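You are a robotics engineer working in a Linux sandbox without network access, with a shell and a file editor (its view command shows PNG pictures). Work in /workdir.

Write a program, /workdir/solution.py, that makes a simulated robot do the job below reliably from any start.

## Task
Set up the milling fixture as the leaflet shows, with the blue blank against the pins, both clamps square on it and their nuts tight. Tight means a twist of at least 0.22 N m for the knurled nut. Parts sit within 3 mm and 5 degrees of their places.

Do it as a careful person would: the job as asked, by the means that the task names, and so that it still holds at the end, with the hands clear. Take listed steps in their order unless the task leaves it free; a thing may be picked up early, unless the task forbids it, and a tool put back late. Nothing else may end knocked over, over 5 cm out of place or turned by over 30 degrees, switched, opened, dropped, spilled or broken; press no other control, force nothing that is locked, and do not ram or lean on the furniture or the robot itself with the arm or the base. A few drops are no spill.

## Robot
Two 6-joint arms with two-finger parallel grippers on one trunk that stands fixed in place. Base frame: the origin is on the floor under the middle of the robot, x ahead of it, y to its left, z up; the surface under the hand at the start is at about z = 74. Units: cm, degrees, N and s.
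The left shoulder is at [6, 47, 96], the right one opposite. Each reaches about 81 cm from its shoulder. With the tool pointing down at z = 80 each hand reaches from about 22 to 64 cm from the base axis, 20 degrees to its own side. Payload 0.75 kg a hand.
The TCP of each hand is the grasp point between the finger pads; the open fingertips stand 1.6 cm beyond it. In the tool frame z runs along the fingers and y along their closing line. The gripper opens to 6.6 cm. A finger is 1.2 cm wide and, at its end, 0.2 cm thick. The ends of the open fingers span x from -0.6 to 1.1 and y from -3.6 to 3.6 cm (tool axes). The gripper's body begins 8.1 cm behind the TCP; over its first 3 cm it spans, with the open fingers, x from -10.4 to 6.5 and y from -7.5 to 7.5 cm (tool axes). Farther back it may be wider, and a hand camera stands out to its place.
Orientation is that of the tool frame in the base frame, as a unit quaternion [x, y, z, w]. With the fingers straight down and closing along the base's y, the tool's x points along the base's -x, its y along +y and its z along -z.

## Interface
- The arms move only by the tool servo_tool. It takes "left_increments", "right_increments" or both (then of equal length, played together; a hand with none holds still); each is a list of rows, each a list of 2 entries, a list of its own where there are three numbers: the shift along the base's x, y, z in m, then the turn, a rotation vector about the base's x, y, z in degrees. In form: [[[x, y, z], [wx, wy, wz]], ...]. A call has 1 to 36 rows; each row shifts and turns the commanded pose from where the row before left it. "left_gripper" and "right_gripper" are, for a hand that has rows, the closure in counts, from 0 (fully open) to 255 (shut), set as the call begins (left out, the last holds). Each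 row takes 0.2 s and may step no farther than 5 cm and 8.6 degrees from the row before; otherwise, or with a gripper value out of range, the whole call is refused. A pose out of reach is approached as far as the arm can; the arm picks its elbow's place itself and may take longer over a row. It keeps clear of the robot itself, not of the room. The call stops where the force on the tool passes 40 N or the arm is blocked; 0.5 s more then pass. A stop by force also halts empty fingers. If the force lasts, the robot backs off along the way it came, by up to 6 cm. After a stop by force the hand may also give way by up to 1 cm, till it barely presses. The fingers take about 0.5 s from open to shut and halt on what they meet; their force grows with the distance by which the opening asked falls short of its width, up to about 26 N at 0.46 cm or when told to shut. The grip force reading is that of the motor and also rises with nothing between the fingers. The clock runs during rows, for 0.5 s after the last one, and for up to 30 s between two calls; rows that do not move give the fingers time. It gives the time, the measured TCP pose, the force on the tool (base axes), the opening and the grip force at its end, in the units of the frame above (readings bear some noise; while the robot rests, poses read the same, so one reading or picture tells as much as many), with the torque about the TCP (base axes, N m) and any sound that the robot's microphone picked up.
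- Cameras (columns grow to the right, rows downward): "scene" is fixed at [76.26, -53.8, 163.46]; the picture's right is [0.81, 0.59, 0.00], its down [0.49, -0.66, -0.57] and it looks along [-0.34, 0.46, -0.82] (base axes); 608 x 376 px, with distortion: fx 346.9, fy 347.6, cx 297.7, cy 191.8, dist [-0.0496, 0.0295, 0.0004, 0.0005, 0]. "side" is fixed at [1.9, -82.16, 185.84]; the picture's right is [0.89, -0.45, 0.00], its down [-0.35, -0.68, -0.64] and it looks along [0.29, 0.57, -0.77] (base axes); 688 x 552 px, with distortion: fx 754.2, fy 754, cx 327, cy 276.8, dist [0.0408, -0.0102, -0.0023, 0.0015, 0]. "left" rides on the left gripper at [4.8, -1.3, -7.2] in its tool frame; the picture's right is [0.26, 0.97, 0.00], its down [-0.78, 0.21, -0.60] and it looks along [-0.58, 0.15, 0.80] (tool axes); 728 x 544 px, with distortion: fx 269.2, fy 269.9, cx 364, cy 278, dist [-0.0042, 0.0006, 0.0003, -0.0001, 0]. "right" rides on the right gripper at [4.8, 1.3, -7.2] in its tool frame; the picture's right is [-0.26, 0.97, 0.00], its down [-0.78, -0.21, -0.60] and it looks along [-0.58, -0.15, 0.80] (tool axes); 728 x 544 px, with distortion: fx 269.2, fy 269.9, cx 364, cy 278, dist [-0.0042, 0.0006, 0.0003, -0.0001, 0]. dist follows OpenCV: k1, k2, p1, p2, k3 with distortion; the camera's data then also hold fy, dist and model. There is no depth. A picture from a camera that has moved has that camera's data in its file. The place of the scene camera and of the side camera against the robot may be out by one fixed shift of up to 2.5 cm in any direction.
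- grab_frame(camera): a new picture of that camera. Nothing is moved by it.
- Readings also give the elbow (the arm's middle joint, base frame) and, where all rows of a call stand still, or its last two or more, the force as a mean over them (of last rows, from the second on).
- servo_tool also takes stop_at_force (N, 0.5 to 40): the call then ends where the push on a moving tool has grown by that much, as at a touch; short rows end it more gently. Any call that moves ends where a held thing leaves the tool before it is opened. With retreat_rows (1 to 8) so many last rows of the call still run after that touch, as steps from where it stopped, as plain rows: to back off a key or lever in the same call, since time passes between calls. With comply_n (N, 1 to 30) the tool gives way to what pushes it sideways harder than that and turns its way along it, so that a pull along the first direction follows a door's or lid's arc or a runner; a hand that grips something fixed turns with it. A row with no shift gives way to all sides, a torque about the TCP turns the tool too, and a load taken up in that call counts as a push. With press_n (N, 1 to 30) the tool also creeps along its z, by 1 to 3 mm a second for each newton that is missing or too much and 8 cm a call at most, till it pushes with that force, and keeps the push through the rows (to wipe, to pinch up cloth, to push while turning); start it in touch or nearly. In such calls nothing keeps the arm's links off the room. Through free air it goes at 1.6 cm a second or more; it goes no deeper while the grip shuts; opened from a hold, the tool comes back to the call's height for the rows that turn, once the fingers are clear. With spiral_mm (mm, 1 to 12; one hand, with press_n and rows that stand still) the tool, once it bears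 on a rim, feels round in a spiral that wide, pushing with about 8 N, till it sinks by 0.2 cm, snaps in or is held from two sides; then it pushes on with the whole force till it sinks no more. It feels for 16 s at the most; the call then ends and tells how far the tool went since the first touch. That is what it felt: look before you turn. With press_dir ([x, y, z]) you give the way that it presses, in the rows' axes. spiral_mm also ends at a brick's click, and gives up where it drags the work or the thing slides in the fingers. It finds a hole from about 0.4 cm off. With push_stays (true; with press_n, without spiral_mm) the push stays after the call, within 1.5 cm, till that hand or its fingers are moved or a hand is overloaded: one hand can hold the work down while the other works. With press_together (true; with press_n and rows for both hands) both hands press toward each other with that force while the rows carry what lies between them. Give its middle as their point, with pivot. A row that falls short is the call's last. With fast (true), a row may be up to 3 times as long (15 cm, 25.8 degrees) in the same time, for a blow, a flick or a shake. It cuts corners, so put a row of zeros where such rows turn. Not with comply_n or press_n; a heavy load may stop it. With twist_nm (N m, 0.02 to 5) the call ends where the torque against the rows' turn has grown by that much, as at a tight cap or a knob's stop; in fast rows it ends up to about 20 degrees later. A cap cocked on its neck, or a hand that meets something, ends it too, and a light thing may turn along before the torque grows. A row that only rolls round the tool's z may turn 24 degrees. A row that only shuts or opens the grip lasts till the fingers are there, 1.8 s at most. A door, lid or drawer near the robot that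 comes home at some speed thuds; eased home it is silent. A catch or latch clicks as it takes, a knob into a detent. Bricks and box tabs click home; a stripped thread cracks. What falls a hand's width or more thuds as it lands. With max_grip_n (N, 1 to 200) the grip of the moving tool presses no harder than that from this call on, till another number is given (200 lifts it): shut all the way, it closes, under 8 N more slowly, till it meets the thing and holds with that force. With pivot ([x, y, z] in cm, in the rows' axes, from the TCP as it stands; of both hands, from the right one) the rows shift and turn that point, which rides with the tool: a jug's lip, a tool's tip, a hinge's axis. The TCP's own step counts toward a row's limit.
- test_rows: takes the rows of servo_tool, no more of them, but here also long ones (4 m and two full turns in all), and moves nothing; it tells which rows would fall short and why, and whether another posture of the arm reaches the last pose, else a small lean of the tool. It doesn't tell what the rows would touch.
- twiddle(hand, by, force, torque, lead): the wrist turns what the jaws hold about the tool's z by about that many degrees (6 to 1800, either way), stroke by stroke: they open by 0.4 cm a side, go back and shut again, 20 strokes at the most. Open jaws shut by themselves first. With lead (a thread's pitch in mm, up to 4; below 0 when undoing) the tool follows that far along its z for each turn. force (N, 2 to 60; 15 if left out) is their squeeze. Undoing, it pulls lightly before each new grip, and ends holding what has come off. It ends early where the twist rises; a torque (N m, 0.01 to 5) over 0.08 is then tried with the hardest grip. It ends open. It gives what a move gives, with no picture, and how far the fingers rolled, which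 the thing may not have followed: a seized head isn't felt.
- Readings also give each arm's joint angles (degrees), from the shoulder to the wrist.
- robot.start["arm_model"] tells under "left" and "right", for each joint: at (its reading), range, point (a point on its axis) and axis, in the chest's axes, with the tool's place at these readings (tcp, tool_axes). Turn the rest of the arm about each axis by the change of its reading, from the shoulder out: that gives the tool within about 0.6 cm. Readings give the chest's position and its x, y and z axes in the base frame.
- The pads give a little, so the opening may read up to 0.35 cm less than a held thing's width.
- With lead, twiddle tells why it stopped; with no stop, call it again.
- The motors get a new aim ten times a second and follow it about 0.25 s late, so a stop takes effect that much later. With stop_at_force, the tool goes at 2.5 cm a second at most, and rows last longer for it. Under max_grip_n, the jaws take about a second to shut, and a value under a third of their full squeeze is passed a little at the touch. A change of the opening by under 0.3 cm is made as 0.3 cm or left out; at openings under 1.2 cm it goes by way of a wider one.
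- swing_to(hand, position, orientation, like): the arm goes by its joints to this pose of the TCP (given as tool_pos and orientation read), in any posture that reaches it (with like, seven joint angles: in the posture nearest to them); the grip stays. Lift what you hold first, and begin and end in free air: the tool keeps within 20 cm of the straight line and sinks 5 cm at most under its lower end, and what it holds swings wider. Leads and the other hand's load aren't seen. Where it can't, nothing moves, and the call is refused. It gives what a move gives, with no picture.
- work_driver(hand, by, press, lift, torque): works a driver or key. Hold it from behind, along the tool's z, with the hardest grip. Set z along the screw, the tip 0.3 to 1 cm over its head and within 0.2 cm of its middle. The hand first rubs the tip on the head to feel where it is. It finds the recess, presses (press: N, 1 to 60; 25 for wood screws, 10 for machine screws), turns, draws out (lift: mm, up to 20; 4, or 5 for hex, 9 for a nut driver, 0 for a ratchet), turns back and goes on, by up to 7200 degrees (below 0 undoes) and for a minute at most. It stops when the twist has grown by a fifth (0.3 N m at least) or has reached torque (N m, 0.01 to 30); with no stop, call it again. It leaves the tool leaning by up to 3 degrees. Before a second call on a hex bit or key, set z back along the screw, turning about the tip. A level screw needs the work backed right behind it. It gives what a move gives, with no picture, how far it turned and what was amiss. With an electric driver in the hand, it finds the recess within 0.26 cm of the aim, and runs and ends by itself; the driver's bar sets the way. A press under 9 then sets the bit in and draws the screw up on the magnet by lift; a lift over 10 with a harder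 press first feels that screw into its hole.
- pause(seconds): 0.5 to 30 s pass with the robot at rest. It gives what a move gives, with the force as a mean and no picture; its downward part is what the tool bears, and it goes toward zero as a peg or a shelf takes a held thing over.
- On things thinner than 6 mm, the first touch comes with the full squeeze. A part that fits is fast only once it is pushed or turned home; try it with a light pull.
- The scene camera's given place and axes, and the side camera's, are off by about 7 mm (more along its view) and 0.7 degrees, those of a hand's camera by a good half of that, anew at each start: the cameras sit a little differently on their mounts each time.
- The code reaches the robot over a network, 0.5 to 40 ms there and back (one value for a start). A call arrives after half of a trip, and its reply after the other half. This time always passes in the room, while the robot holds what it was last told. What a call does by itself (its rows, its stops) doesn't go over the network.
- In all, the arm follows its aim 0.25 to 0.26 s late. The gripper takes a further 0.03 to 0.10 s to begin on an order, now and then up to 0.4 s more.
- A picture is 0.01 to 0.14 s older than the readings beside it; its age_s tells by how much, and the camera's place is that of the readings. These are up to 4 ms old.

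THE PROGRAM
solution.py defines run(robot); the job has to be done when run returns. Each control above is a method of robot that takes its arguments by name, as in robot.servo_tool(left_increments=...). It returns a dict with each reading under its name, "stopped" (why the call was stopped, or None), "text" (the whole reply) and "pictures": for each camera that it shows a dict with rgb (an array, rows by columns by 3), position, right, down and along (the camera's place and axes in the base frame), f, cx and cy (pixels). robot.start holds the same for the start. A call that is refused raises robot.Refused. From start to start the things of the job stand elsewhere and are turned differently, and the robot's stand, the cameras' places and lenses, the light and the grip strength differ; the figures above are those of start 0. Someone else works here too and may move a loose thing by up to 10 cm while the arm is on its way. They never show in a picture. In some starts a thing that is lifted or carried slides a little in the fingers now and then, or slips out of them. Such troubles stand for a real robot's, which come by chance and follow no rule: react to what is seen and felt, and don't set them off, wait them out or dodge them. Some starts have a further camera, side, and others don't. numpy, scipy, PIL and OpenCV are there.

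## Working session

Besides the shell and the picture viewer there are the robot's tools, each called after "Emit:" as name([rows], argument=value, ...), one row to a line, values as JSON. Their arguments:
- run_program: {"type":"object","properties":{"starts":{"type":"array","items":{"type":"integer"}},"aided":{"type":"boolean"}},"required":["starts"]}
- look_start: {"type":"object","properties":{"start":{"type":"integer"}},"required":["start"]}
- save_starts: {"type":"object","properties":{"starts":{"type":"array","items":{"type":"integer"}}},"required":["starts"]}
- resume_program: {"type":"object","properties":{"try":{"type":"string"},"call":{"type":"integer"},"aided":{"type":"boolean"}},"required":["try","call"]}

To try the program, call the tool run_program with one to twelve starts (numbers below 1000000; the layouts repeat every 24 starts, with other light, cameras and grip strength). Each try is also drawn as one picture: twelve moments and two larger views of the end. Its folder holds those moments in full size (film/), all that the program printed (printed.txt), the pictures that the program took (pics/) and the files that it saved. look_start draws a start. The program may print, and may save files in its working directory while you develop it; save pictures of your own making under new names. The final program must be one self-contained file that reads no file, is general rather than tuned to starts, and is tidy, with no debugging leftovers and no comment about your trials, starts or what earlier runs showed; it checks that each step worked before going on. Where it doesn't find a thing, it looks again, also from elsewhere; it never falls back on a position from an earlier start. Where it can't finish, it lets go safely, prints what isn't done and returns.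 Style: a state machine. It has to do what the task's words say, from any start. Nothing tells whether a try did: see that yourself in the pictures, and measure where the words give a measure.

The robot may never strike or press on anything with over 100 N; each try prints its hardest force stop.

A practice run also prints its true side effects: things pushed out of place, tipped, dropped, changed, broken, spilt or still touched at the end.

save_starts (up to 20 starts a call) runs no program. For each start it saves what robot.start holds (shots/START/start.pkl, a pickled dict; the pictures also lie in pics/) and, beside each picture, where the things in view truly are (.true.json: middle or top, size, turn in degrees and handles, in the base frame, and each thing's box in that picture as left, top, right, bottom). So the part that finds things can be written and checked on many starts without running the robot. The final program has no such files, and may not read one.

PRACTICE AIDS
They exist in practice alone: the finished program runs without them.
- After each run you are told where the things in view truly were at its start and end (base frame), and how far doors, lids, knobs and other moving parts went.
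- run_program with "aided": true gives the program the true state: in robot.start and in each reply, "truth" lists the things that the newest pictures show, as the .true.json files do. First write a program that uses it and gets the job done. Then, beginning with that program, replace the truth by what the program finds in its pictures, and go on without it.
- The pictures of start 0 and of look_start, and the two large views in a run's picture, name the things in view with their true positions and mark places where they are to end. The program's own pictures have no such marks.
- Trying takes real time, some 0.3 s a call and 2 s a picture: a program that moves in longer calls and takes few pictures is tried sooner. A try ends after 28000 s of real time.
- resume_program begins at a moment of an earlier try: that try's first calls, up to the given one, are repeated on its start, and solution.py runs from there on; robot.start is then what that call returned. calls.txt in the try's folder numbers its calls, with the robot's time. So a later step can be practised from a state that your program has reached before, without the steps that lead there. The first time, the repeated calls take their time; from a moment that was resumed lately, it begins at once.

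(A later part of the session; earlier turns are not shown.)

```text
    REC=Rec(robot); hook(); go(Job(REC))
                            ~~^^^^^^^^^^
  File "solution.py", line 2209, in go
    except Exception: log(traceback.format_exc()); print(traceback.format_exc())
                      ~~~^^^^^^^^^^^^^^^^^^^^^^^^
  File "solution.py", line 2097, in log
    print(f'[{REC.n if REC else 0} {REC.t if REC else 0:.0f}]',*[round(x,2) if isinstance(x,float) else x for x in a],file=LOG,flush=True)
    ~~~~~^^^^^^^^^^^^^^^^^^^^^^^^^^^^^^^^^^^^^^^^^^^^^^^^^^^^^^^^^^^^^^^^^^^^^^^^^^^^^^^^^^^^^^^^^^^^^^^^^^^^^^^^^^^^^^^^^^^^^^^^^^^^^^^^^
TypeError: go.<locals>.<lambda>() got an unexpected keyword argument 'file'

start 18: the program crashed; ended at 78 s after 58 calls; force stops 0; side effects: none; picture: runs/021_start18/film.png
truly, at the start (base frame, cm): rest button middle [33.0, 8.4, 75.3], turned -64.0 degrees; rest button middle [60.2, 23.1, 75.3], turned -134.0 degrees; rest button middle [28.0, -9.4, 75.3], turned -84.0 degrees; locating pin middle [33.9, 32.1, 75.8], turned -160.0 degrees; locating pin middle [46.6, 15.6, 76.6], turned -92.0 degrees; locating pin middle [46.4, 11.1, 76.6], turned -92.0 degrees; heel post middle [59.1, 13.2, 75.9], turned 78.0 degrees; heel post middle [59.0, -6.4, 75.9], turned 100.0 degrees; blued blank middle [62.5, -44.2, 74.6], turned 158.0 degrees; strap clamp middle [41.3, -27.7, 74.6], turned 173.0 degrees; thick washer middle [32.2, -26.8, 75.9], turned -92.0 degrees; strap clamp middle [50.6, -32.3, 74.6], turned -59.0 degrees; thick washer middle [32.0, -32.8, 75.9], turned -92.0 degrees; knurled nut middle [31.0, -46.7, 74.8], turned -66.0 degrees; knurled nut middle [47.3, -53.0, 74.8], turned 135.0 degrees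; pin stand middle [46.6, 15.6, 75.1], turned -92.0 degrees
truly, at the end (base frame, cm): rest button middle [33.0, 8.4, 75.3], turned -64.0 degrees; rest button middle [60.2, 23.1, 75.3], turned -134.0 degrees; rest button middle [28.0, -9.4, 75.3], turned -84.0 degrees; locating pin middle [33.9, 32.1, 75.8], turned -160.0 degrees; locating pin middle [46.6, 15.6, 76.6], turned -92.0 degrees; locating pin middle [46.4, 11.1, 76.6], turned -92.0 degrees; heel post middle [59.1, 13.2, 75.9], turned 78.0 degrees; heel post middle [59.0, -6.4, 75.9], turned 100.0 degrees; blued blank middle [62.5, -44.2, 74.6], turned 158.0 degrees; strap clamp middle [41.3, -27.7, 74.6], turned 173.0 degrees; thick washer middle [32.2, -26.8, 75.9], turned -92.0 degrees; strap clamp middle [50.6, -32.3, 74.6], turned -59.0 degrees; thick washer middle [32.0, -32.8, 75.9], turned -92.0 degrees; knurled nut middle [31.0, -46.7, 74.8], turned -66.0 degrees; knurled nut middle [47.3, -53.0, 74.8], turned 135.0 degrees; washer board middle [32.1, -29.8, 75.0], turned -92.0 degrees
Traceback (most recent call last):
  File "solution.py", line 2208, in go
    try: job.run()
         ~~~~~~~^^
  File "solution.py", line 1776, in run
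    self.state = getattr(self, self.state.name.lower())()
                 ~~~~~~~~~~~~~~~~~~~~~~~~~~~~~~~~~~~~~~^^
  File "solution.py", line 2168, in g
    elif name in('survey','search'): log(name,'->',r.name,job.world.plate[:3,3],[(t.kind,*t.middle.round(1).tolist()) for t in job.world.things[3:] if t not in job.seated and (name=='survey' or t.kind==job.step[0])])
                                     ~~~^^^^^^^^^^^^^^^^^^^^^^^^^^^^^^^^^^^^^^^^^^^^^^^^^^^^^^^^^^^^^^^^^^^^^^^^^^^^^^^^^^^^^^^^^^^^^^^^^^^^^^^^^^^^^^^^^^^^^^^^^^^^^^^^^^^^^^^^^^^^^^^^^^^^^^^^^^^^^^^^^^^^^^^^^^^^^^^^
  File "solution.py", line 2097, in log
    print(f'[{REC.n if REC else 0} {REC.t if REC else 0:.0f}]',*[round(x,2) if isinstance(x,float) else x for x in a],file=LOG,flush=True)
    ~~~~~^^^^^^^^^^^^^^^^^^^^^^^^^^^^^^^^^^^^^^^^^^^^^^^^^^^^^^^^^^^^^^^^^^^^^^^^^^^^^^^^^^^^^^^^^^^^^^^^^^^^^^^^^^^^^^^^^^^^^^^^^^^^^^^^^
TypeError: go.<locals>.<lambda>() got an unexpected keyword argument 'file'

During handling of the above exception, another exception occurred:

Traceback (most recent call last):
  File "solution.py", line 2212, in run
    REC=Rec(robot); hook(); go(Job(REC))
                            ~~^^^^^^^^^^
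  File "solution.py", line 2209, in go
    except Exception: log(traceback.format_exc()); print(traceback.format_exc())
                      ~~~^^^^^^^^^^^^^^^^^^^^^^^^
  File "solution.py", line 2097, in log
    print(f'[{REC.n if REC else 0} {REC.t if REC else 0:.0f}]',*[round(x,2) if isinstance(x,float) else x for x in a],file=LOG,flush=True)
    ~~~~~^^^^^^^^^^^^^^^^^^^^^^^^^^^^^^^^^^^^^^^^^^^^^^^^^^^^^^^^^^^^^^^^^^^^^^^^^^^^^^^^^^^^^^^^^^^^^^^^^^^^^^^^^^^^^^^^^^^^^^^^^^^^^^^^^
TypeError: go.<locals>.<lambda>() got an unexpected keyword argument 'file'

start 19: the program crashed; ended at 77 s after 56 calls; force stops 0; side effects: none; picture: runs/021_start19/film.png
truly, at the start (base frame, cm): rest button middle [37.8, 5.8, 75.3], turned -32.0 degrees; rest button middle [31.7, -2.6, 75.3], turned -89.0 degrees; rest button middle [42.0, 14.5, 75.3], turned 7.0 degrees; locating pin middle [65.2, 30.8, 75.8], turned 52.0 degrees; locating pin middle [52.9, 38.1, 75.8], turned -31.0 degrees; locating pin middle [49.0, 22.5, 76.6], turned -90.0 degrees; heel post middle [59.5, 21.2, 75.9], turned -156.0 degrees; heel post middle [40.8, 38.2, 75.9], turned 178.0 degrees; blued blank middle [70.1, -27.7, 74.6], turned -50.0 degrees; strap clamp middle [54.6, -19.0, 74.6], turned 84.0 degrees; thick washer middle [36.7, -23.6, 75.9], turned -59.0 degrees; strap clamp middle [54.4, -24.8, 74.6], turned -86.0 degrees; thick washer middle [39.8, -28.7, 75.9], turned -59.0 degrees; knurled nut middle [48.8, -33.1, 74.8], turned 23.0 degrees; knurled nut middle [60.0, -29.8, 74.8], turned 2.0 degrees; pin stand middle [49.0, 27.0, 75.1], turned -90.0 degrees
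truly, at the end (base frame, cm): rest button middle [37.8, 5.8, 75.3], turned -32.0 degrees; rest button middle [31.7, -2.6, 75.3], turned -89.0 degrees; rest button middle [42.0, 14.5, 75.3], turned 7.0 degrees; locating pin middle [65.2, 30.8, 75.8], turned 52.0 degrees; locating pin middle [52.9, 38.1, 75.8], turned -31.0 degrees; locating pin middle [49.0, 22.5, 76.6], turned -90.0 degrees; heel post middle [59.5, 21.2, 75.9], turned -156.0 degrees; heel post middle [40.8, 38.2, 75.9], turned 178.0 degrees; blued blank middle [70.1, -27.7, 74.6], turned -50.0 degrees; strap clamp middle [54.6, -19.0, 74.6], turned 84.0 degrees; thick washer middle [36.7, -23.6, 75.9], turned -59.0 degrees; strap clamp middle [54.4, -24.8, 74.6], turned -86.0 degrees; thick washer middle [39.8, -28.7, 75.9], turned -59.0 degrees; knurled nut middle [48.8, -33.1, 74.8], turned 23.0 degrees; knurled nut middle [60.0, -29.8, 74.8], turned 2.0 degrees; washer board middle [38.3, -26.2, 75.0], turned -59.0 degrees
Traceback (most recent call last):
  File "solution.py", line 2208, in go
    try: job.run()
         ~~~~~~~^^
  File "solution.py", line 1776, in run
    self.state = getattr(self, self.state.name.lower())()
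                 ~~~~~~~~~~~~~~~~~~~~~~~~~~~~~~~~~~~~~~^^
  File "solution.py", line 2168, in g
    elif name in('survey','search'): log(name,'->',r.name,job.world.plate[:3,3],[(t.kind,*t.middle.round(1).tolist()) for t in job.world.things[3:] if t not in job.seated and (name=='survey' or t.kind==job.step[0])])
                                     ~~~^^^^^^^^^^^^^^^^^^^^^^^^^^^^^^^^^^^^^^^^^^^^^^^^^^^^^^^^^^^^^^^^^^^^^^^^^^^^^^^^^^^^^^^^^^^^^^^^^^^^^^^^^^^^^^^^^^^^^^^^^^^^^^^^^^^^^^^^^^^^^^^^^^^^^^^^^^^^^^^^^^^^^^^^^^^^^^^^
  File "solution.py", line 2097, in log
    print(f'[{REC.n if REC else 0} {REC.t if REC else 0:.0f}]',*[round(x,2) if isinstance(x,float) else x for x in a],file=LOG,flush=True)
    ~~~~~^^^^^^^^^^^^^^^^^^^^^^^^^^^^^^^^^^^^^^^^^^^^^^^^^^^^^^^^^^^^^^^^^^^^^^^^^^^^^^^^^^^^^^^^^^^^^^^^^^^^^^^^^^^^^^^^^^^^^^^^^^^^^^^^^
TypeError: go.<locals>.<lambda>() got an unexpected keyword argument 'file'

During handling of the above exception, another exception occurred:

Traceback (most recent call last):
  File "solution.py", line 2212, in run
    REC=Rec(robot); hook(); go(Job(REC))
                            ~~^^^^^^^^^^
  File "solution.py", line 2209, in go
    except Exception: log(traceback.format_exc()); print(traceback.format_exc())
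                      ~~~^^^^^^^^^^^^^^^^^^^^^^^^
  File "solution.py", line 2097, in log
    print(f'[{REC.n if REC else 0} {REC.t if REC else 0:.0f}]',*[round(x,2) if isinstance(x,float) else x for x in a],file=LOG,flush=True)
    ~~~~~^^^^^^^^^^^^^^^^^^^^^^^^^^^^^^^^^^^^^^^^^^^^^^^^^^^^^^^^^^^^^^^^^^^^^^^^^^^^^^^^^^^^^^^^^^^^^^^^^^^^^^^^^^^^^^^^^^^^^^^^^^^^^^^^^
TypeError: go.<locals>.<lambda>() got an unexpected keyword argument 'file'

start 20: the program crashed; ended at 74 s after 56 calls; force stops 0; side effects: none; picture: runs/021_start20/film.png
truly, at the start (base frame, cm): rest button middle [48.1, 11.2, 74.7], turned -75.0 degrees; rest button middle [32.0, 26.8, 75.3], turned -164.0 degrees; rest button middle [61.6, -17.3, 75.3], turned 88.0 degrees; locating pin middle [49.3, 27.3, 75.8], turned 9.0 degrees; locating pin middle [38.2, 11.5, 76.6], turned -75.0 degrees; locating pin middle [28.7, 4.5, 74.7], turned 106.0 degrees; heel post middle [53.4, -10.0, 75.9], turned 102.0 degrees; heel post middle [28.1, -14.8, 75.9], turned 119.0 degrees; blued blank middle [65.3, -41.8, 74.6], turned -123.0 degrees; strap clamp middle [59.2, -25.8, 74.6], turned 146.0 degrees; thick washer middle [28.3, -38.2, 75.9], turned -107.0 degrees; strap clamp middle [41.0, -37.3, 74.6], turned -71.0 degrees; thick washer middle [26.5, -43.9, 75.9], turned -107.0 degrees; knurled nut middle [50.3, -52.0, 74.8], turned -87.0 degrees; knurled nut middle [42.2, -43.9, 74.8], turned 9.0 degrees; pin stand middle [38.2, 11.5, 75.1], turned -75.0 degrees
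truly, at the end (base frame, cm): rest button middle [48.1, 11.2, 74.7], turned -75.0 degrees; rest button middle [32.0, 26.8, 75.3], turned -164.0 degrees; rest button middle [61.6, -17.3, 75.3], turned 88.0 degrees; locating pin middle [49.3, 27.3, 75.8], turned 9.0 degrees; locating pin middle [38.2, 11.5, 76.6], turned -75.0 degrees; locating pin middle [28.7, 4.5, 74.7], turned 106.0 degrees; heel post middle [53.4, -10.0, 75.9], turned 102.0 degrees; heel post middle [28.1, -14.8, 75.9], turned 119.0 degrees; blued blank middle [65.3, -41.8, 74.6], turned -123.0 degrees; strap clamp middle [59.2, -25.8, 74.6], turned 146.0 degrees; thick washer middle [28.3, -38.2, 75.9], turned -107.0 degrees; strap clamp middle [41.0, -37.3, 74.6], turned -71.0 degrees; thick washer middle [26.5, -43.9, 75.9], turned -107.0 degrees; knurled nut middle [50.3, -52.0, 74.8], turned -87.0 degrees; knurled nut middle [42.2, -43.9, 74.8], turned 9.0 degrees; washer board middle [27.4, -41.0, 75.0], turned -107.0 degrees
Traceback (most recent call last):
  File "solution.py", line 2208, in go
    try: job.run()
         ~~~~~~~^^
  File "solution.py", line 1776, in run
    self.state = getattr(self, self.state.name.lower())()
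                 ~~~~~~~~~~~~~~~~~~~~~~~~~~~~~~~~~~~~~~^^
  File "solution.py", line 2168, in g
    elif name in('survey','search'): log(name,'->',r.name,job.world.plate[:3,3],[(t.kind,*t.middle.round(1).tolist()) for t in job.world.things[3:] if t not in job.seated and (name=='survey' or t.kind==job.step[0])])
                                     ~~~^^^^^^^^^^^^^^^^^^^^^^^^^^^^^^^^^^^^^^^^^^^^^^^^^^^^^^^^^^^^^^^^^^^^^^^^^^^^^^^^^^^^^^^^^^^^^^^^^^^^^^^^^^^^^^^^^^^^^^^^^^^^^^^^^^^^^^^^^^^^^^^^^^^^^^^^^^^^^^^^^^^^^^^^^^^^^^^^
  File "solution.py", line 2097, in log
    print(f'[{REC.n if REC else 0} {REC.t if REC else 0:.0f}]',*[round(x,2) if isinstance(x,float) else x for x in a],file=LOG,flush=True)
    ~~~~~^^^^^^^^^^^^^^^^^^^^^^^^^^^^^^^^^^^^^^^^^^^^^^^^^^^^^^^^^^^^^^^^^^^^^^^^^^^^^^^^^^^^^^^^^^^^^^^^^^^^^^^^^^^^^^^^^^^^^^^^^^^^^^^^^
TypeError: go.<locals>.<lambda>() got an unexpected keyword argument 'file'

During handling of the above exception, another exception occurred:

Traceback (most recent call last):
  File "solution.py", line 2212, in run
    REC=Rec(robot); hook(); go(Job(REC))
                            ~~^^^^^^^^^^
  File "solution.py", line 2209, in go
    except Exception: log(traceback.format_exc()); print(traceback.format_exc())
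                      ~~~^^^^^^^^^^^^^^^^^^^^^^^^
  File "solution.py", line 2097, in log
    print(f'[{REC.n if REC else 0} {REC.t if REC else 0:.0f}]',*[round(x,2) if isinstance(x,float) else x for x in a],file=LOG,flush=True)
    ~~~~~^^^^^^^^^^^^^^^^^^^^^^^^^^^^^^^^^^^^^^^^^^^^^^^^^^^^^^^^^^^^^^^^^^^^^^^^^^^^^^^^^^^^^^^^^^^^^^^^^^^^^^^^^^^^^^^^^^^^^^^^^^^^^^^^^
TypeError: go.<locals>.<lambda>() got an unexpected keyword argument 'file'

start 21: the program crashed; ended at 80 s after 58 calls; force stops 0; side effects: none; picture: runs/021_start21/film.png
truly, at the start (base frame, cm): rest button middle [30.5, 12.6, 75.3], turned 33.0 degrees; rest button middle [47.0, 48.5, 75.3], turned 118.0 degrees; rest button middle [58.9, 16.7, 75.3], turned -30.0 degrees; locating pin middle [34.3, 24.9, 75.8], turned -78.0 degrees; locating pin middle [28.5, 27.7, 75.8], turned -32.0 degrees; locating pin middle [53.9, 25.6, 75.8], turned 54.0 degrees; heel post middle [65.4, 25.3, 75.9], turned 43.0 degrees; heel post middle [61.0, 3.9, 75.9], turned 175.0 degrees; blued blank middle [67.1, -20.6, 74.6], turned 173.0 degrees; strap clamp middle [54.0, -9.7, 74.6], turned -19.0 degrees; thick washer middle [35.1, -15.8, 75.9], turned -115.0 degrees; strap clamp middle [45.6, -12.3, 74.6], turned 66.0 degrees; thick washer middle [32.5, -21.2, 75.9], turned -115.0 degrees; knurled nut middle [44.8, -22.7, 74.8], turned 82.0 degrees; knurled nut middle [38.0, -29.2, 74.8], turned 165.0 degrees; washer board middle [33.8, -18.5, 75.0], turned -115.0 degrees
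truly, at the end (base frame, cm): rest button middle [30.5, 12.6, 75.3], turned 33.0 degrees; rest button middle [47.0, 48.5, 75.3], turned 118.0 degrees; rest button middle [58.9, 16.7, 75.3], turned -30.0 degrees; locating pin middle [34.3, 24.9, 75.8], turned -78.0 degrees; locating pin middle [28.5, 27.7, 75.8], turned -32.0 degrees; locating pin middle [53.9, 25.6, 75.8], turned 54.0 degrees; heel post middle [65.4, 25.3, 75.9], turned 43.0 degrees; heel post middle [61.0, 3.9, 75.9], turned 175.0 degrees; blued blank middle [67.1, -20.6, 74.6], turned 173.0 degrees; strap clamp middle [54.0, -9.7, 74.6], turned -19.0 degrees; thick washer middle [35.1, -15.8, 75.9], turned -115.0 degrees; strap clamp middle [45.6, -12.3, 74.6], turned 66.0 degrees; thick washer middle [32.5, -21.2, 75.9], turned -115.0 degrees; knurled nut middle [44.8, -22.7, 74.8], turned 82.0 degrees; knurled nut middle [38.0, -29.2, 74.8], turned 165.0 degrees; pin stand middle [44.0, 37.0, 75.1], turned -90.0 degrees
Traceback (most recent call last):
  File "solution.py", line 2208, in go
    try: job.run()
         ~~~~~~~^^
  File "solution.py", line 1776, in run
    self.state = getattr(self, self.state.name.lower())()
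                 ~~~~~~~~~~~~~~~~~~~~~~~~~~~~~~~~~~~~~~^^
  File "solution.py", line 2168, in g
    elif name in('survey','search'): log(name,'->',r.name,job.world.plate[:3,3],[(t.kind,*t.middle.round(1).tolist()) for t in job.world.things[3:] if t not in job.seated and (name=='survey' or t.kind==job.step[0])])
                                     ~~~^^^^^^^^^^^^^^^^^^^^^^^^^^^^^^^^^^^^^^^^^^^^^^^^^^^^^^^^^^^^^^^^^^^^^^^^^^^^^^^^^^^^^^^^^^^^^^^^^^^^^^^^^^^^^^^^^^^^^^^^^^^^^^^^^^^^^^^^^^^^^^^^^^^^^^^^^^^^^^^^^^^^^^^^^^^^^^^^
  File "solution.py", line 2097, in log
    print(f'[{REC.n if REC else 0} {REC.t if REC else 0:.0f}]',*[round(x,2) if isinstance(x,float) else x for x in a],file=LOG,flush=True)
    ~~~~~^^^^^^^^^^^^^^^^^^^^^^^^^^^^^^^^^^^^^^^^^^^^^^^^^^^^^^^^^^^^^^^^^^^^^^^^^^^^^^^^^^^^^^^^^^^^^^^^^^^^^^^^^^^^^^^^^^^^^^^^^^^^^^^^^
TypeError: go.<locals>.<lambda>() got an unexpected keyword argument 'file'

During handling of the above exception, another exception occurred:

Traceback (most recent call last):
  File "solution.py", line 2212, in run
    REC=Rec(robot); hook(); go(Job(REC))
                            ~~^^^^^^^^^^
  File "solution.py", line 2209, in go
    except Exception: log(traceback.format_exc()); print(traceback.format_exc())
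                      ~~~^^^^^^^^^^^^^^^^^^^^^^^^
  File "solution.py", line 2097, in log
    print(f'[{REC.n if REC else 0} {REC.t if REC else 0:.0f}]',*[round(x,2) if isinstance(x,float) else x for x in a],file=LOG,flush=True)
    ~~~~~^^^^^^^^^^^^^^^^^^^^^^^^^^^^^^^^^^^^^^^^^^^^^^^^^^^^^^^^^^^^^^^^^^^^^^^^^^^^^^^^^^^^^^^^^^^^^^^^^^^^^^^^^^^^^^^^^^^^^^^^^^^^^^^^^
TypeError: go.<locals>.<lambda>() got an unexpected keyword argument 'file'

start 22: the program crashed; ended at 77 s after 56 calls; force stops 0; side effects: none; picture: runs/021_start22/film.png
truly, at the start (base frame, cm): rest button middle [39.4, 2.0, 74.7], turned -86.0 degrees; rest button middle [37.6, 7.2, 75.3], turned 176.0 degrees; rest button middle [36.1, 20.4, 75.3], turned -157.0 degrees; locating pin middle [60.2, 24.7, 75.8], turned 47.0 degrees; locating pin middle [59.1, 16.0, 75.8], turned -155.0 degrees; locating pin middle [43.2, 17.1, 75.8], turned 17.0 degrees; heel post middle [52.0, 15.6, 75.9], turned -139.0 degrees; heel post middle [40.0, 14.6, 75.9], turned -1.0 degrees; blued blank middle [66.5, -28.8, 74.6], turned -88.0 degrees; strap clamp middle [51.8, -16.4, 74.6], turned 83.0 degrees; thick washer middle [39.5, -15.3, 75.9], turned -117.0 degrees; strap clamp middle [63.4, -16.0, 74.6], turned -103.0 degrees; thick washer middle [36.7, -20.7, 75.9], turned -117.0 degrees; knurled nut middle [56.8, -44.1, 74.8], turned 134.0 degrees; knurled nut middle [51.5, -22.9, 74.8], turned -171.0 degrees; washer board middle [38.1, -18.0, 75.0], turned -117.0 degrees
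truly, at the end (base frame, cm): rest button middle [39.4, 2.0, 74.7], turned -86.0 degrees; rest button middle [37.6, 7.2, 75.3], turned 176.0 degrees; rest button middle [36.1, 20.4, 75.3], turned -157.0 degrees; locating pin middle [60.2, 24.7, 75.8], turned 47.0 degrees; locating pin middle [59.1, 16.0, 75.8], turned -155.0 degrees; locating pin middle [43.2, 17.1, 75.8], turned 17.0 degrees; heel post middle [52.0, 15.6, 75.9], turned -139.0 degrees; heel post middle [40.0, 14.6, 75.9], turned -1.0 degrees; blued blank middle [66.5, -28.8, 74.6], turned -88.0 degrees; strap clamp middle [51.8, -16.4, 74.6], turned 83.0 degrees; thick washer middle [39.5, -15.3, 75.9], turned -117.0 degrees; strap clamp middle [63.4, -16.0, 74.6], turned -103.0 degrees; thick washer middle [36.7, -20.7, 75.9], turned -117.0 degrees; knurled nut middle [56.8, -44.1, 74.8], turned 134.0 degrees; knurled nut middle [51.5, -22.9, 74.8], turned -171.0 degrees; pin stand middle [49.0, 27.0, 75.1], turned -90.0 degrees
Traceback (most recent call last):
  File "solution.py", line 2208, in go
    try: job.run()
         ~~~~~~~^^
  File "solution.py", line 1776, in run
    self.state = getattr(self, self.state.name.lower())()
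                 ~~~~~~~~~~~~~~~~~~~~~~~~~~~~~~~~~~~~~~^^
  File "solution.py", line 2168, in g
    elif name in('survey','search'): log(name,'->',r.name,job.world.plate[:3,3],[(t.kind,*t.middle.round(1).tolist()) for t in job.world.things[3:] if t not in job.seated and (name=='survey' or t.kind==job.step[0])])
                                     ~~~^^^^^^^^^^^^^^^^^^^^^^^^^^^^^^^^^^^^^^^^^^^^^^^^^^^^^^^^^^^^^^^^^^^^^^^^^^^^^^^^^^^^^^^^^^^^^^^^^^^^^^^^^^^^^^^^^^^^^^^^^^^^^^^^^^^^^^^^^^^^^^^^^^^^^^^^^^^^^^^^^^^^^^^^^^^^^^^^
  File "solution.py", line 2097, in log
    print(f'[{REC.n if REC else 0} {REC.t if REC else 0:.0f}]',*[round(x,2) if isinstance(x,float) else x for x in a],file=LOG,flush=True)
    ~~~~~^^^^^^^^^^^^^^^^^^^^^^^^^^^^^^^^^^^^^^^^^^^^^^^^^^^^^^^^^^^^^^^^^^^^^^^^^^^^^^^^^^^^^^^^^^^^^^^^^^^^^^^^^^^^^^^^^^^^^^^^^^^^^^^^^
TypeError: go.<locals>.<lambda>() got an unexpected keyword argument 'file'

During handling of the above exception, another exception occurred:

Traceback (most recent call last):
  File "solution.py", line 2212, in run
    REC=Rec(robot); hook(); go(Job(REC))
                            ~~^^^^^^^^^^
  File "solution.py", line 2209, in go
    except Exception: log(traceback.format_exc()); print(traceback.format_exc())
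                      ~~~^^^^^^^^^^^^^^^^^^^^^^^^
  File "solution.py", line 2097, in log
    print(f'[{REC.n if REC else 0} {REC.t if REC else 0:.0f}]',*[round(x,2) if isinstance(x,float) else x for x in a],file=LOG,flush=True)
    ~~~~~^^^^^^^^^^^^^^^^^^^^^^^^^^^^^^^^^^^^^^^^^^^^^^^^^^^^^^^^^^^^^^^^^^^^^^^^^^^^^^^^^^^^^^^^^^^^^^^^^^^^^^^^^^^^^^^^^^^^^^^^^^^^^^^^^
TypeError: go.<locals>.<lambda>() got an unexpected keyword argument 'file'

start 23: the program crashed; ended at 73 s after 54 calls; force stops 0; side effects: none; picture: runs/021_start23/film.png
truly, at the start (base frame, cm): rest button middle [42.7, 36.2, 75.3], turned 44.0 degrees; rest button middle [43.0, 13.1, 75.3], turned -77.0 degrees; rest button middle [39.7, 25.6, 75.3], turned -116.0 degrees; locating pin middle [56.8, 40.7, 76.6], turned -98.0 degrees; locating pin middle [56.1, 36.3, 76.6], turned -98.0 degrees; locating pin middle [42.4, 19.0, 75.8], turned -135.0 degrees; heel post middle [68.9, 19.9, 75.9], turned 68.0 degrees; heel post middle [68.8, 14.5, 75.9], turned 104.0 degrees; blued blank middle [73.7, -23.6, 74.6], turned -81.0 degrees; strap clamp middle [60.7, -11.9, 74.6], turned 121.0 degrees; thick washer middle [49.2, -21.8, 75.9], turned -96.0 degrees; strap clamp middle [45.3, -12.5, 74.6], turned -94.0 degrees; thick washer middle [48.5, -27.8, 75.9], turned -96.0 degrees; knurled nut middle [39.9, -34.6, 74.8], turned 119.0 degrees; knurled nut middle [57.7, -22.7, 74.8], turned 120.0 degrees; pin stand middle [56.1, 36.3, 75.1], turned -98.0 degrees
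truly, at the end (base frame, cm): rest button middle [42.7, 36.2, 75.3], turned 44.0 degrees; rest button middle [43.0, 13.1, 75.3], turned -77.0 degrees; rest button middle [39.7, 25.6, 75.3], turned -116.0 degrees; locating pin middle [56.8, 40.7, 76.6], turned -98.0 degrees; locating pin middle [56.1, 36.3, 76.6], turned -98.0 degrees; locating pin middle [42.4, 19.0, 75.8], turned -135.0 degrees; heel post middle [68.9, 19.9, 75.9], turned 68.0 degrees; heel post middle [68.8, 14.5, 75.9], turned 104.0 degrees; blued blank middle [73.7, -23.6, 74.6], turned -81.0 degrees; strap clamp middle [60.7, -11.9, 74.6], turned 121.0 degrees; thick washer middle [49.2, -21.8, 75.9], turned -96.0 degrees; strap clamp middle [45.3, -12.5, 74.6], turned -94.0 degrees; thick washer middle [48.5, -27.8, 75.9], turned -96.0 degrees; knurled nut middle [39.9, -34.6, 74.8], turned 119.0 degrees; knurled nut middle [57.7, -22.7, 74.8], turned 120.0 degrees; pin stand middle [56.1, 36.3, 75.1], turned -98.0 degrees
Traceback (most recent call last):
  File "solution.py", line 2208, in go
    try: job.run()
         ~~~~~~~^^
  File "solution.py", line 1776, in run
    self.state = getattr(self, self.state.name.lower())()
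                 ~~~~~~~~~~~~~~~~~~~~~~~~~~~~~~~~~~~~~~^^
  File "solution.py", line 2168, in g
    elif name in('survey','search'): log(name,'->',r.name,job.world.plate[:3,3],[(t.kind,*t.middle.round(1).tolist()) for t in job.world.things[3:] if t not in job.seated and (name=='survey' or t.kind==job.step[0])])
                                     ~~~^^^^^^^^^^^^^^^^^^^^^^^^^^^^^^^^^^^^^^^^^^^^^^^^^^^^^^^^^^^^^^^^^^^^^^^^^^^^^^^^^^^^^^^^^^^^^^^^^^^^^^^^^^^^^^^^^^^^^^^^^^^^^^^^^^^^^^^^^^^^^^^^^^^^^^^^^^^^^^^^^^^^^^^^^^^^^^^^
  File "solution.py", line 2097, in log
    print(f'[{REC.n if REC else 0} {REC.t if REC else 0:.0f}]',*[round(x,2) if isinstance(x,float) else x for x in a],file=LOG,flush=True)
    ~~~~~^^^^^^^^^^^^^^^^^^^^^^^^^^^^^^^^^^^^^^^^^^^^^^^^^^^^^^^^^^^^^^^^^^^^^^^^^^^^^^^^^^^^^^^^^^^^^^^^^^^^^^^^^^^^^^^^^^^^^^^^^^^^^^^^^
TypeError: go.<locals>.<lambda>() got an unexpected keyword argument 'file'

During handling of the above exception, another exception occurred:

Traceback (most recent call last):
  File "solution.py", line 2212, in run
    REC=Rec(robot); hook(); go(Job(REC))
                            ~~^^^^^^^^^^
  File "solution.py", line 2209, in go
    except Exception: log(traceback.format_exc()); print(traceback.format_exc())
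                      ~~~^^^^^^^^^^^^^^^^^^^^^^^^
  File "solution.py", line 2097, in log
    print(f'[{REC.n if REC else 0} {REC.t if REC else 0:.0f}]',*[round(x,2) if isinstance(x,float) else x for x in a],file=LOG,flush=True)
    ~~~~~^^^^^^^^^^^^^^^^^^^^^^^^^^^^^^^^^^^^^^^^^^^^^^^^^^^^^^^^^^^^^^^^^^^^^^^^^^^^^^^^^^^^^^^^^^^^^^^^^^^^^^^^^^^^^^^^^^^^^^^^^^^^^^^^^
TypeError: go.<locals>.<lambda>() got an unexpected keyword argument 'file'
```

```bash
cd /workdir; cat dev/hook.py; cat dev/rec.py; cat dev/t.py; cat dev/build.sh; wc -l src/*
```

```text
# ---- development only: logging hooks
def desc(T):
    return f"{T[:3,3].round(2)} h{np.arctan2(-T[0,1],T[1,1])/DEG:.0f} l{np.arctan2(-T[2,0],-T[2,2])/DEG:.0f}"
def wrapfn(owner,name,after=None,before=None):
    f=getattr(owner,name) if owner else globals()[name]
    def g(*a,**k):
        b=before(*a,**k) if before else None
        r=f(*a,**k)
        if after: after(r,b,*a,**k)
        return r
    setattr(owner,name,g) if owner else globals().__setitem__(name,g)
LAST={}
def hook():
    def st(name):
        f=getattr(Job,name)
        def g(job):
            if name in('choose','thread','tighten','recover','search'): save(job)
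            t0=time.process_time()
            try: r=f(job)
            except Trouble as e: log('!!! TROUBLE',name,e); raise
            if name=='choose' and r is State.PICK: p=job.plan; log('=====',len(job.seated),job.part.kind,job.part.middle,p.arm.side,f'cost {p.cost:.1f} open {p.opening:.1f}/{p.leaving:.1f}','pick',desc(p.pick),'drop',desc(p.drop),'' if p.place is job.step[1] else 'RELAY',f'cpu {time.process_time()-t0:.0f}')
            elif name=='choose' and r is State.DRAG: p=job.plan; log('===== DRAG',job.part.kind,job.part.middle,p.arm.side,p.cost,desc(p.start),p.stroke)
            elif name in('survey','search'): log(name,'->',r.name,job.world.plate[:3,3],[(t.kind,*t.middle.round(1).tolist()) for t in job.world.things[3:] if t not in job.seated and (name=='survey' or t.kind==job.step[0])])
            elif name in('recover','finish','drag','tighten','inspect') or r is State.SEARCH: log(name,'->',r.name)
            return r
        setattr(Job,name,g)
    for s in State:
        if s.name!='DONE': st(s.name.lower())
    wrapfn(Arm,'look',lambda v,b,a:(setattr(v,'n',REC.n),LAST.update(view=v)))
    def la(r,b,job,part):
        v=LAST['view']; s=LAST['support']; t=twist(b,part.pose); log(' see',job.state.name,part.kind,f'{s:.2f}',mm(t[:3]),f'{t[5]/DEG:.1f}','trim',mm(job.hand.arm.trim))
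        draw(v,[(part.shape,part.pose)],part.middle,half=70 if part.shape.radius<3 else 200,scale=2.9 if part.shape.radius<3 else 1.015,text=f'{job.state.name} {s:.2f}')
    wrapfn(Job,'look_again',la,lambda job,part:part.pose)
    def fp(r,b,part,place,views,bodies):
        t=twist(place.pose,part.pose); log(' see',f'PLACED{len(views)}',part.kind,f'{r:.2f}',mm(t[:3]),f'{t[5]/DEG:.1f}')
        for v in views[:2]: draw(v,[(part.shape,part.pose)],part.middle,half=70 if part.shape.radius<3 else 200,scale=2.9 if part.shape.radius<3 else 1.015,text=f'placed {r:.2f}')
    wrapfn(None,'fit_placed',fp)
    wrapfn(None,'fit_shape',lambda r,b,*a,**k:LAST.update(support=r[1],fits=LAST.get('fits',[])[-3:]+[r[1]]))
    def tn(r,b,w,h,sink=0,**k):
        if k or sink: log(' turn',w.arm.side,f'{b/DEG:.0f}>{h/DEG:.0f} at {w.heading/DEG:.0f} height {w.height:.2f}',w.arm.torque,w.arm.width,mm(((w.arm.pose@w.hold)[:3,3]-w.seat)@w.arm.pose[:3,:3])[:2],'' if r else w.arm.link.reading['stopped'][:60])
    wrapfn(Wrench,'turn',tn,lambda w,*a,**k:w.heading)
    wrapfn(Wrench,'short_stroke',lambda r,b,w,h:log(' short',r,w.arm.width,w.arm.link.reading[w.arm.side+'_gripper_force']))
    wrapfn(Wrench,'pull_up',lambda r,b,w:log(' NOTE pulled up',float(r),desc(w.arm.pose),'arc',len(w.headings)*7.5))
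    wrapfn(Hand,'set_down',lambda r,b,h,s:log(' NOTE set down',desc(h.arm.pose)))
    f=Hand.measure_grasp
    def mg(h,v):
        b=h.grasp; LAST['fits']=[]
        try: f(h,v)
        finally:
            t=twist(b,h.grasp); s=(LAST['fits'] or [0])[0]; log(' held',f'{s:.2f}',mm(carry(h.grasp@inverse(b),FINGERTIP)-FINGERTIP),(t[3:]/DEG).round(1),'trim',mm(h.arm.trim),'w',h.arm.width,[round(float(x),2) for x in LAST['fits'][1:]] or '')
            sh=h.part.shape; draw(v,[(sh,v.tool@h.grasp)],carry(v.tool,FINGERTIP),half=70 if sh.radius<3 else 200,scale=2.9 if sh.radius<3 else 1.015,text=f'held {s:.2f}')
    Hand.measure_grasp=mg
    def off(h,pose): return mm((h.held_pose-pose)[:3,3]),(twist(h.tool_for(pose,h.arm.pose),h.arm.pose)[3:]/DEG).round(1),'F',np.array(h.arm.link.reading[h.arm.side+'_force'])
    wrapfn(Hand,'align',lambda r,b,h,p:log(' aligned',*off(h,p)))
    wrapfn(Hand,'bring',lambda r,b,h,p,*a,**k:log(' brought',*off(h,p)))
    wrapfn(Hand,'enter',lambda r,b,h,p:log(' entered',*off(h,p.pose)))
    wrapfn(Hand,'take',lambda r,b,h,p,t:log(' took',mm((carry(h.arm.pose,FINGERTIP)-carry(t,FINGERTIP))@t[:3,:3]),'w',h.arm.width))
    wrapfn(Hand,'travel',lambda r,b,h,g,**k:log(' at',mm((h.arm.pose-g)[:3,3])) if np.abs((h.arm.pose-g)[:3,3]).max()>.35 else 0)
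    wrapfn(Arm,'press',lambda r,b,a,*x,**k:log(' press',mm((a.pose-b)[:3,3]),a.link.reading['stopped'][:60] if a.link.reading['stopped'] else None),lambda a,*x,**k:a.pose)
def go(job):
    global print
    p0=print; print=lambda *a:(log('PRINT',*a),p0(*a))
    try: job.run()
    except Exception: log(traceback.format_exc()); print(traceback.format_exc())
def run(robot):
    global REC
    REC=Rec(robot); hook(); go(Job(REC))

# ---- development only
import pickle, time, sys, zlib, base64, traceback
class Rec:
    """records every call"""
    def __init__(s,robot,first=0): s.r=robot; s.start=robot.start; s.Refused=robot.Refused; s.n=first; s.f=open('calls.pkl','wb'); pickle.dump(('start',first,{},{k:v for k,v in robot.start.items()}),s.f); s.t=0
    def __getattr__(s,name):
        def f(**kw):
            r=getattr(s.r,name)(**kw); s.n+=1; s.t=r.get('time',s.t)
            d=dict(r); d['pictures']={c:{k:v for k,v in p.items() if k!='rgb'} for c,p in r.get('pictures',{}).items()}
            pickle.dump((name,s.n,kw,d),s.f); s.f.flush(); return r
        return f
LOG=None; REC=None
def log(*a):
    global LOG
    if LOG is None: LOG=open('log.txt','w')
    np.set_printoptions(precision=2,suppress=True,linewidth=200)
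    print(f'[{REC.n if REC else 0} {REC.t if REC else 0:.0f}]',*[round(x,2) if isinstance(x,float) else x for x in a],file=LOG,flush=True)

# ---- development only: helpers for experiments
SHOTS=[]; CLASSES=('Arm','Link','View','Survey','Thing','World','Job','Hold','Place','Carry','Shove','Step','Hand','State','Wrench')
def draw(view,items,centre,half=70,scale=2.9,text=''):
    c=view.project(centre); M=np.array([[scale,0,(half-c[0])*scale],[0,scale,(half-c[1])*scale]]); n=int(2*half*scale)
    im=cv2.warpAffine(view.rgb,M,(n,n),flags=cv2.INTER_CUBIC); im=np.uint8(255*(im/255)**.75)
    for k,(shape,pose) in enumerate(items):
        for p in (Trace(view,shape,pose).pixels@M[:,:2].T+M[:,2])[::2]: cv2.circle(im,(int(p[0]*16),int(p[1]*16)),16,[(0,255,0),(255,0,255)][k%2],-1,cv2.LINE_AA,4)
    text=f'{REC.n} {text}'; cv2.putText(im,text,(4,16),0,.5,(0,0,0),3); cv2.putText(im,text,(4,16),0,.5,(255,255,0),1)
    cv2.imwrite(f'dbg_{REC.n:04d}_{len(SHOTS):03d}.jpg',im[...,::-1]); SHOTS.append(1)
class Pick(pickle.Pickler):
    def persistent_id(s,o):
        if isinstance(o,Rec): return 'robot'
        for k,v in [*SHAPES.items(),*FINGERS.items()]:
            if o is v: return ('shape',k)
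class Unpick(pickle.Unpickler):
    def persistent_load(s,i): return REC if i=='robot' else {**SHAPES,**FINGERS}[i[1]]
    def find_class(s,m,n): return globals()[n] if n in CLASSES else super().find_class(m,n)
def save(obj,name=''):
    import io
    main=sys.modules.setdefault(Arm.__module__,type(sys)('m'))
    for n in CLASSES:
        if n in globals(): setattr(main,n,globals()[n])
    f=io.BytesIO(); Pick(f).dump(obj); open(f'state_{REC.n:04d}{name}.pkz','wb').write(zlib.compress(f.getvalue()))
def load(data):
    import io
    obj=Unpick(io.BytesIO(zlib.decompress(data))).load()
    for a in (obj[0] if isinstance(obj,tuple) else obj.link).arms.values(): 
        a.__dict__.setdefault('trim',np.zeros(3))
        if a.__dict__.pop('sense',None) is not None: a.lag=np.array([[0, 0.3, 0, 0], [-1.28, 0.18, 0.58, -0.9], [-0.6, 0.3, 0.15, -1.0],[-0.9, 0.15, 0, -2], [-0.6, 0.1, 0, -2], [0, 0.3, 0, 0]])*DEG
    return obj
def resume(robot,path,n):
    global REC
    REC=Rec(robot,n); obj=load(open('/workdir/runs/'+path,'rb').read()); link=obj[0] if isinstance(obj,tuple) else obj.link
    if 'left_tool_pos' in robot.start: link.reading=robot.start; [a.update() for a in link.arms.values()]
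    return obj
def truth_things(world,s):
    import glob,json
    th={}
    for f in glob.glob(f'/workdir/shots/{s}/pics/*.true.json'):
        for t in json.load(open(f))['things']: th[(t['name'],tuple(t['centre']))]=t
    for t in th.values():
        k={'rest button':'button','locating pin':'pin','heel post':'post','blued blank':'blank','strap clamp':'clamp','thick washer':'washer','knurled nut':'nut','pin stand':'stand','washer board':'board'}[t['name']]
        R=rot_z((t['yaw']+(90 if k in('blank','clamp') else 0))*DEG)
        P=frame([*t['centre'][:2],t['foot_top_z'][0]-74+world.bench],R)@frame([-SHAPES[k].middle[0],0,0])
        world.things.append(Thing(k,P))
def mm(v): return (np.array(v)*10).round(1)
#!/bin/bash
# build.sh extra...  -> solution.py
cd /workdir; cat src/*.py "$@" > solution.py; cat src/*.py dev/rec.py dev/t.py > dev/sol.py; python3 -m py_compile solution.py
  105 src/00_head.py
  266 src/10_arm.py
  225 src/20_plate.py
  301 src/30_shapes.py
  110 src/40_world.py
  184 src/42_find.py
   57 src/45_scout.py
  240 src/50_plan.py
  168 src/55_handle.py
   79 src/57_screw.py
  344 src/60_job.py
 2079 total
```

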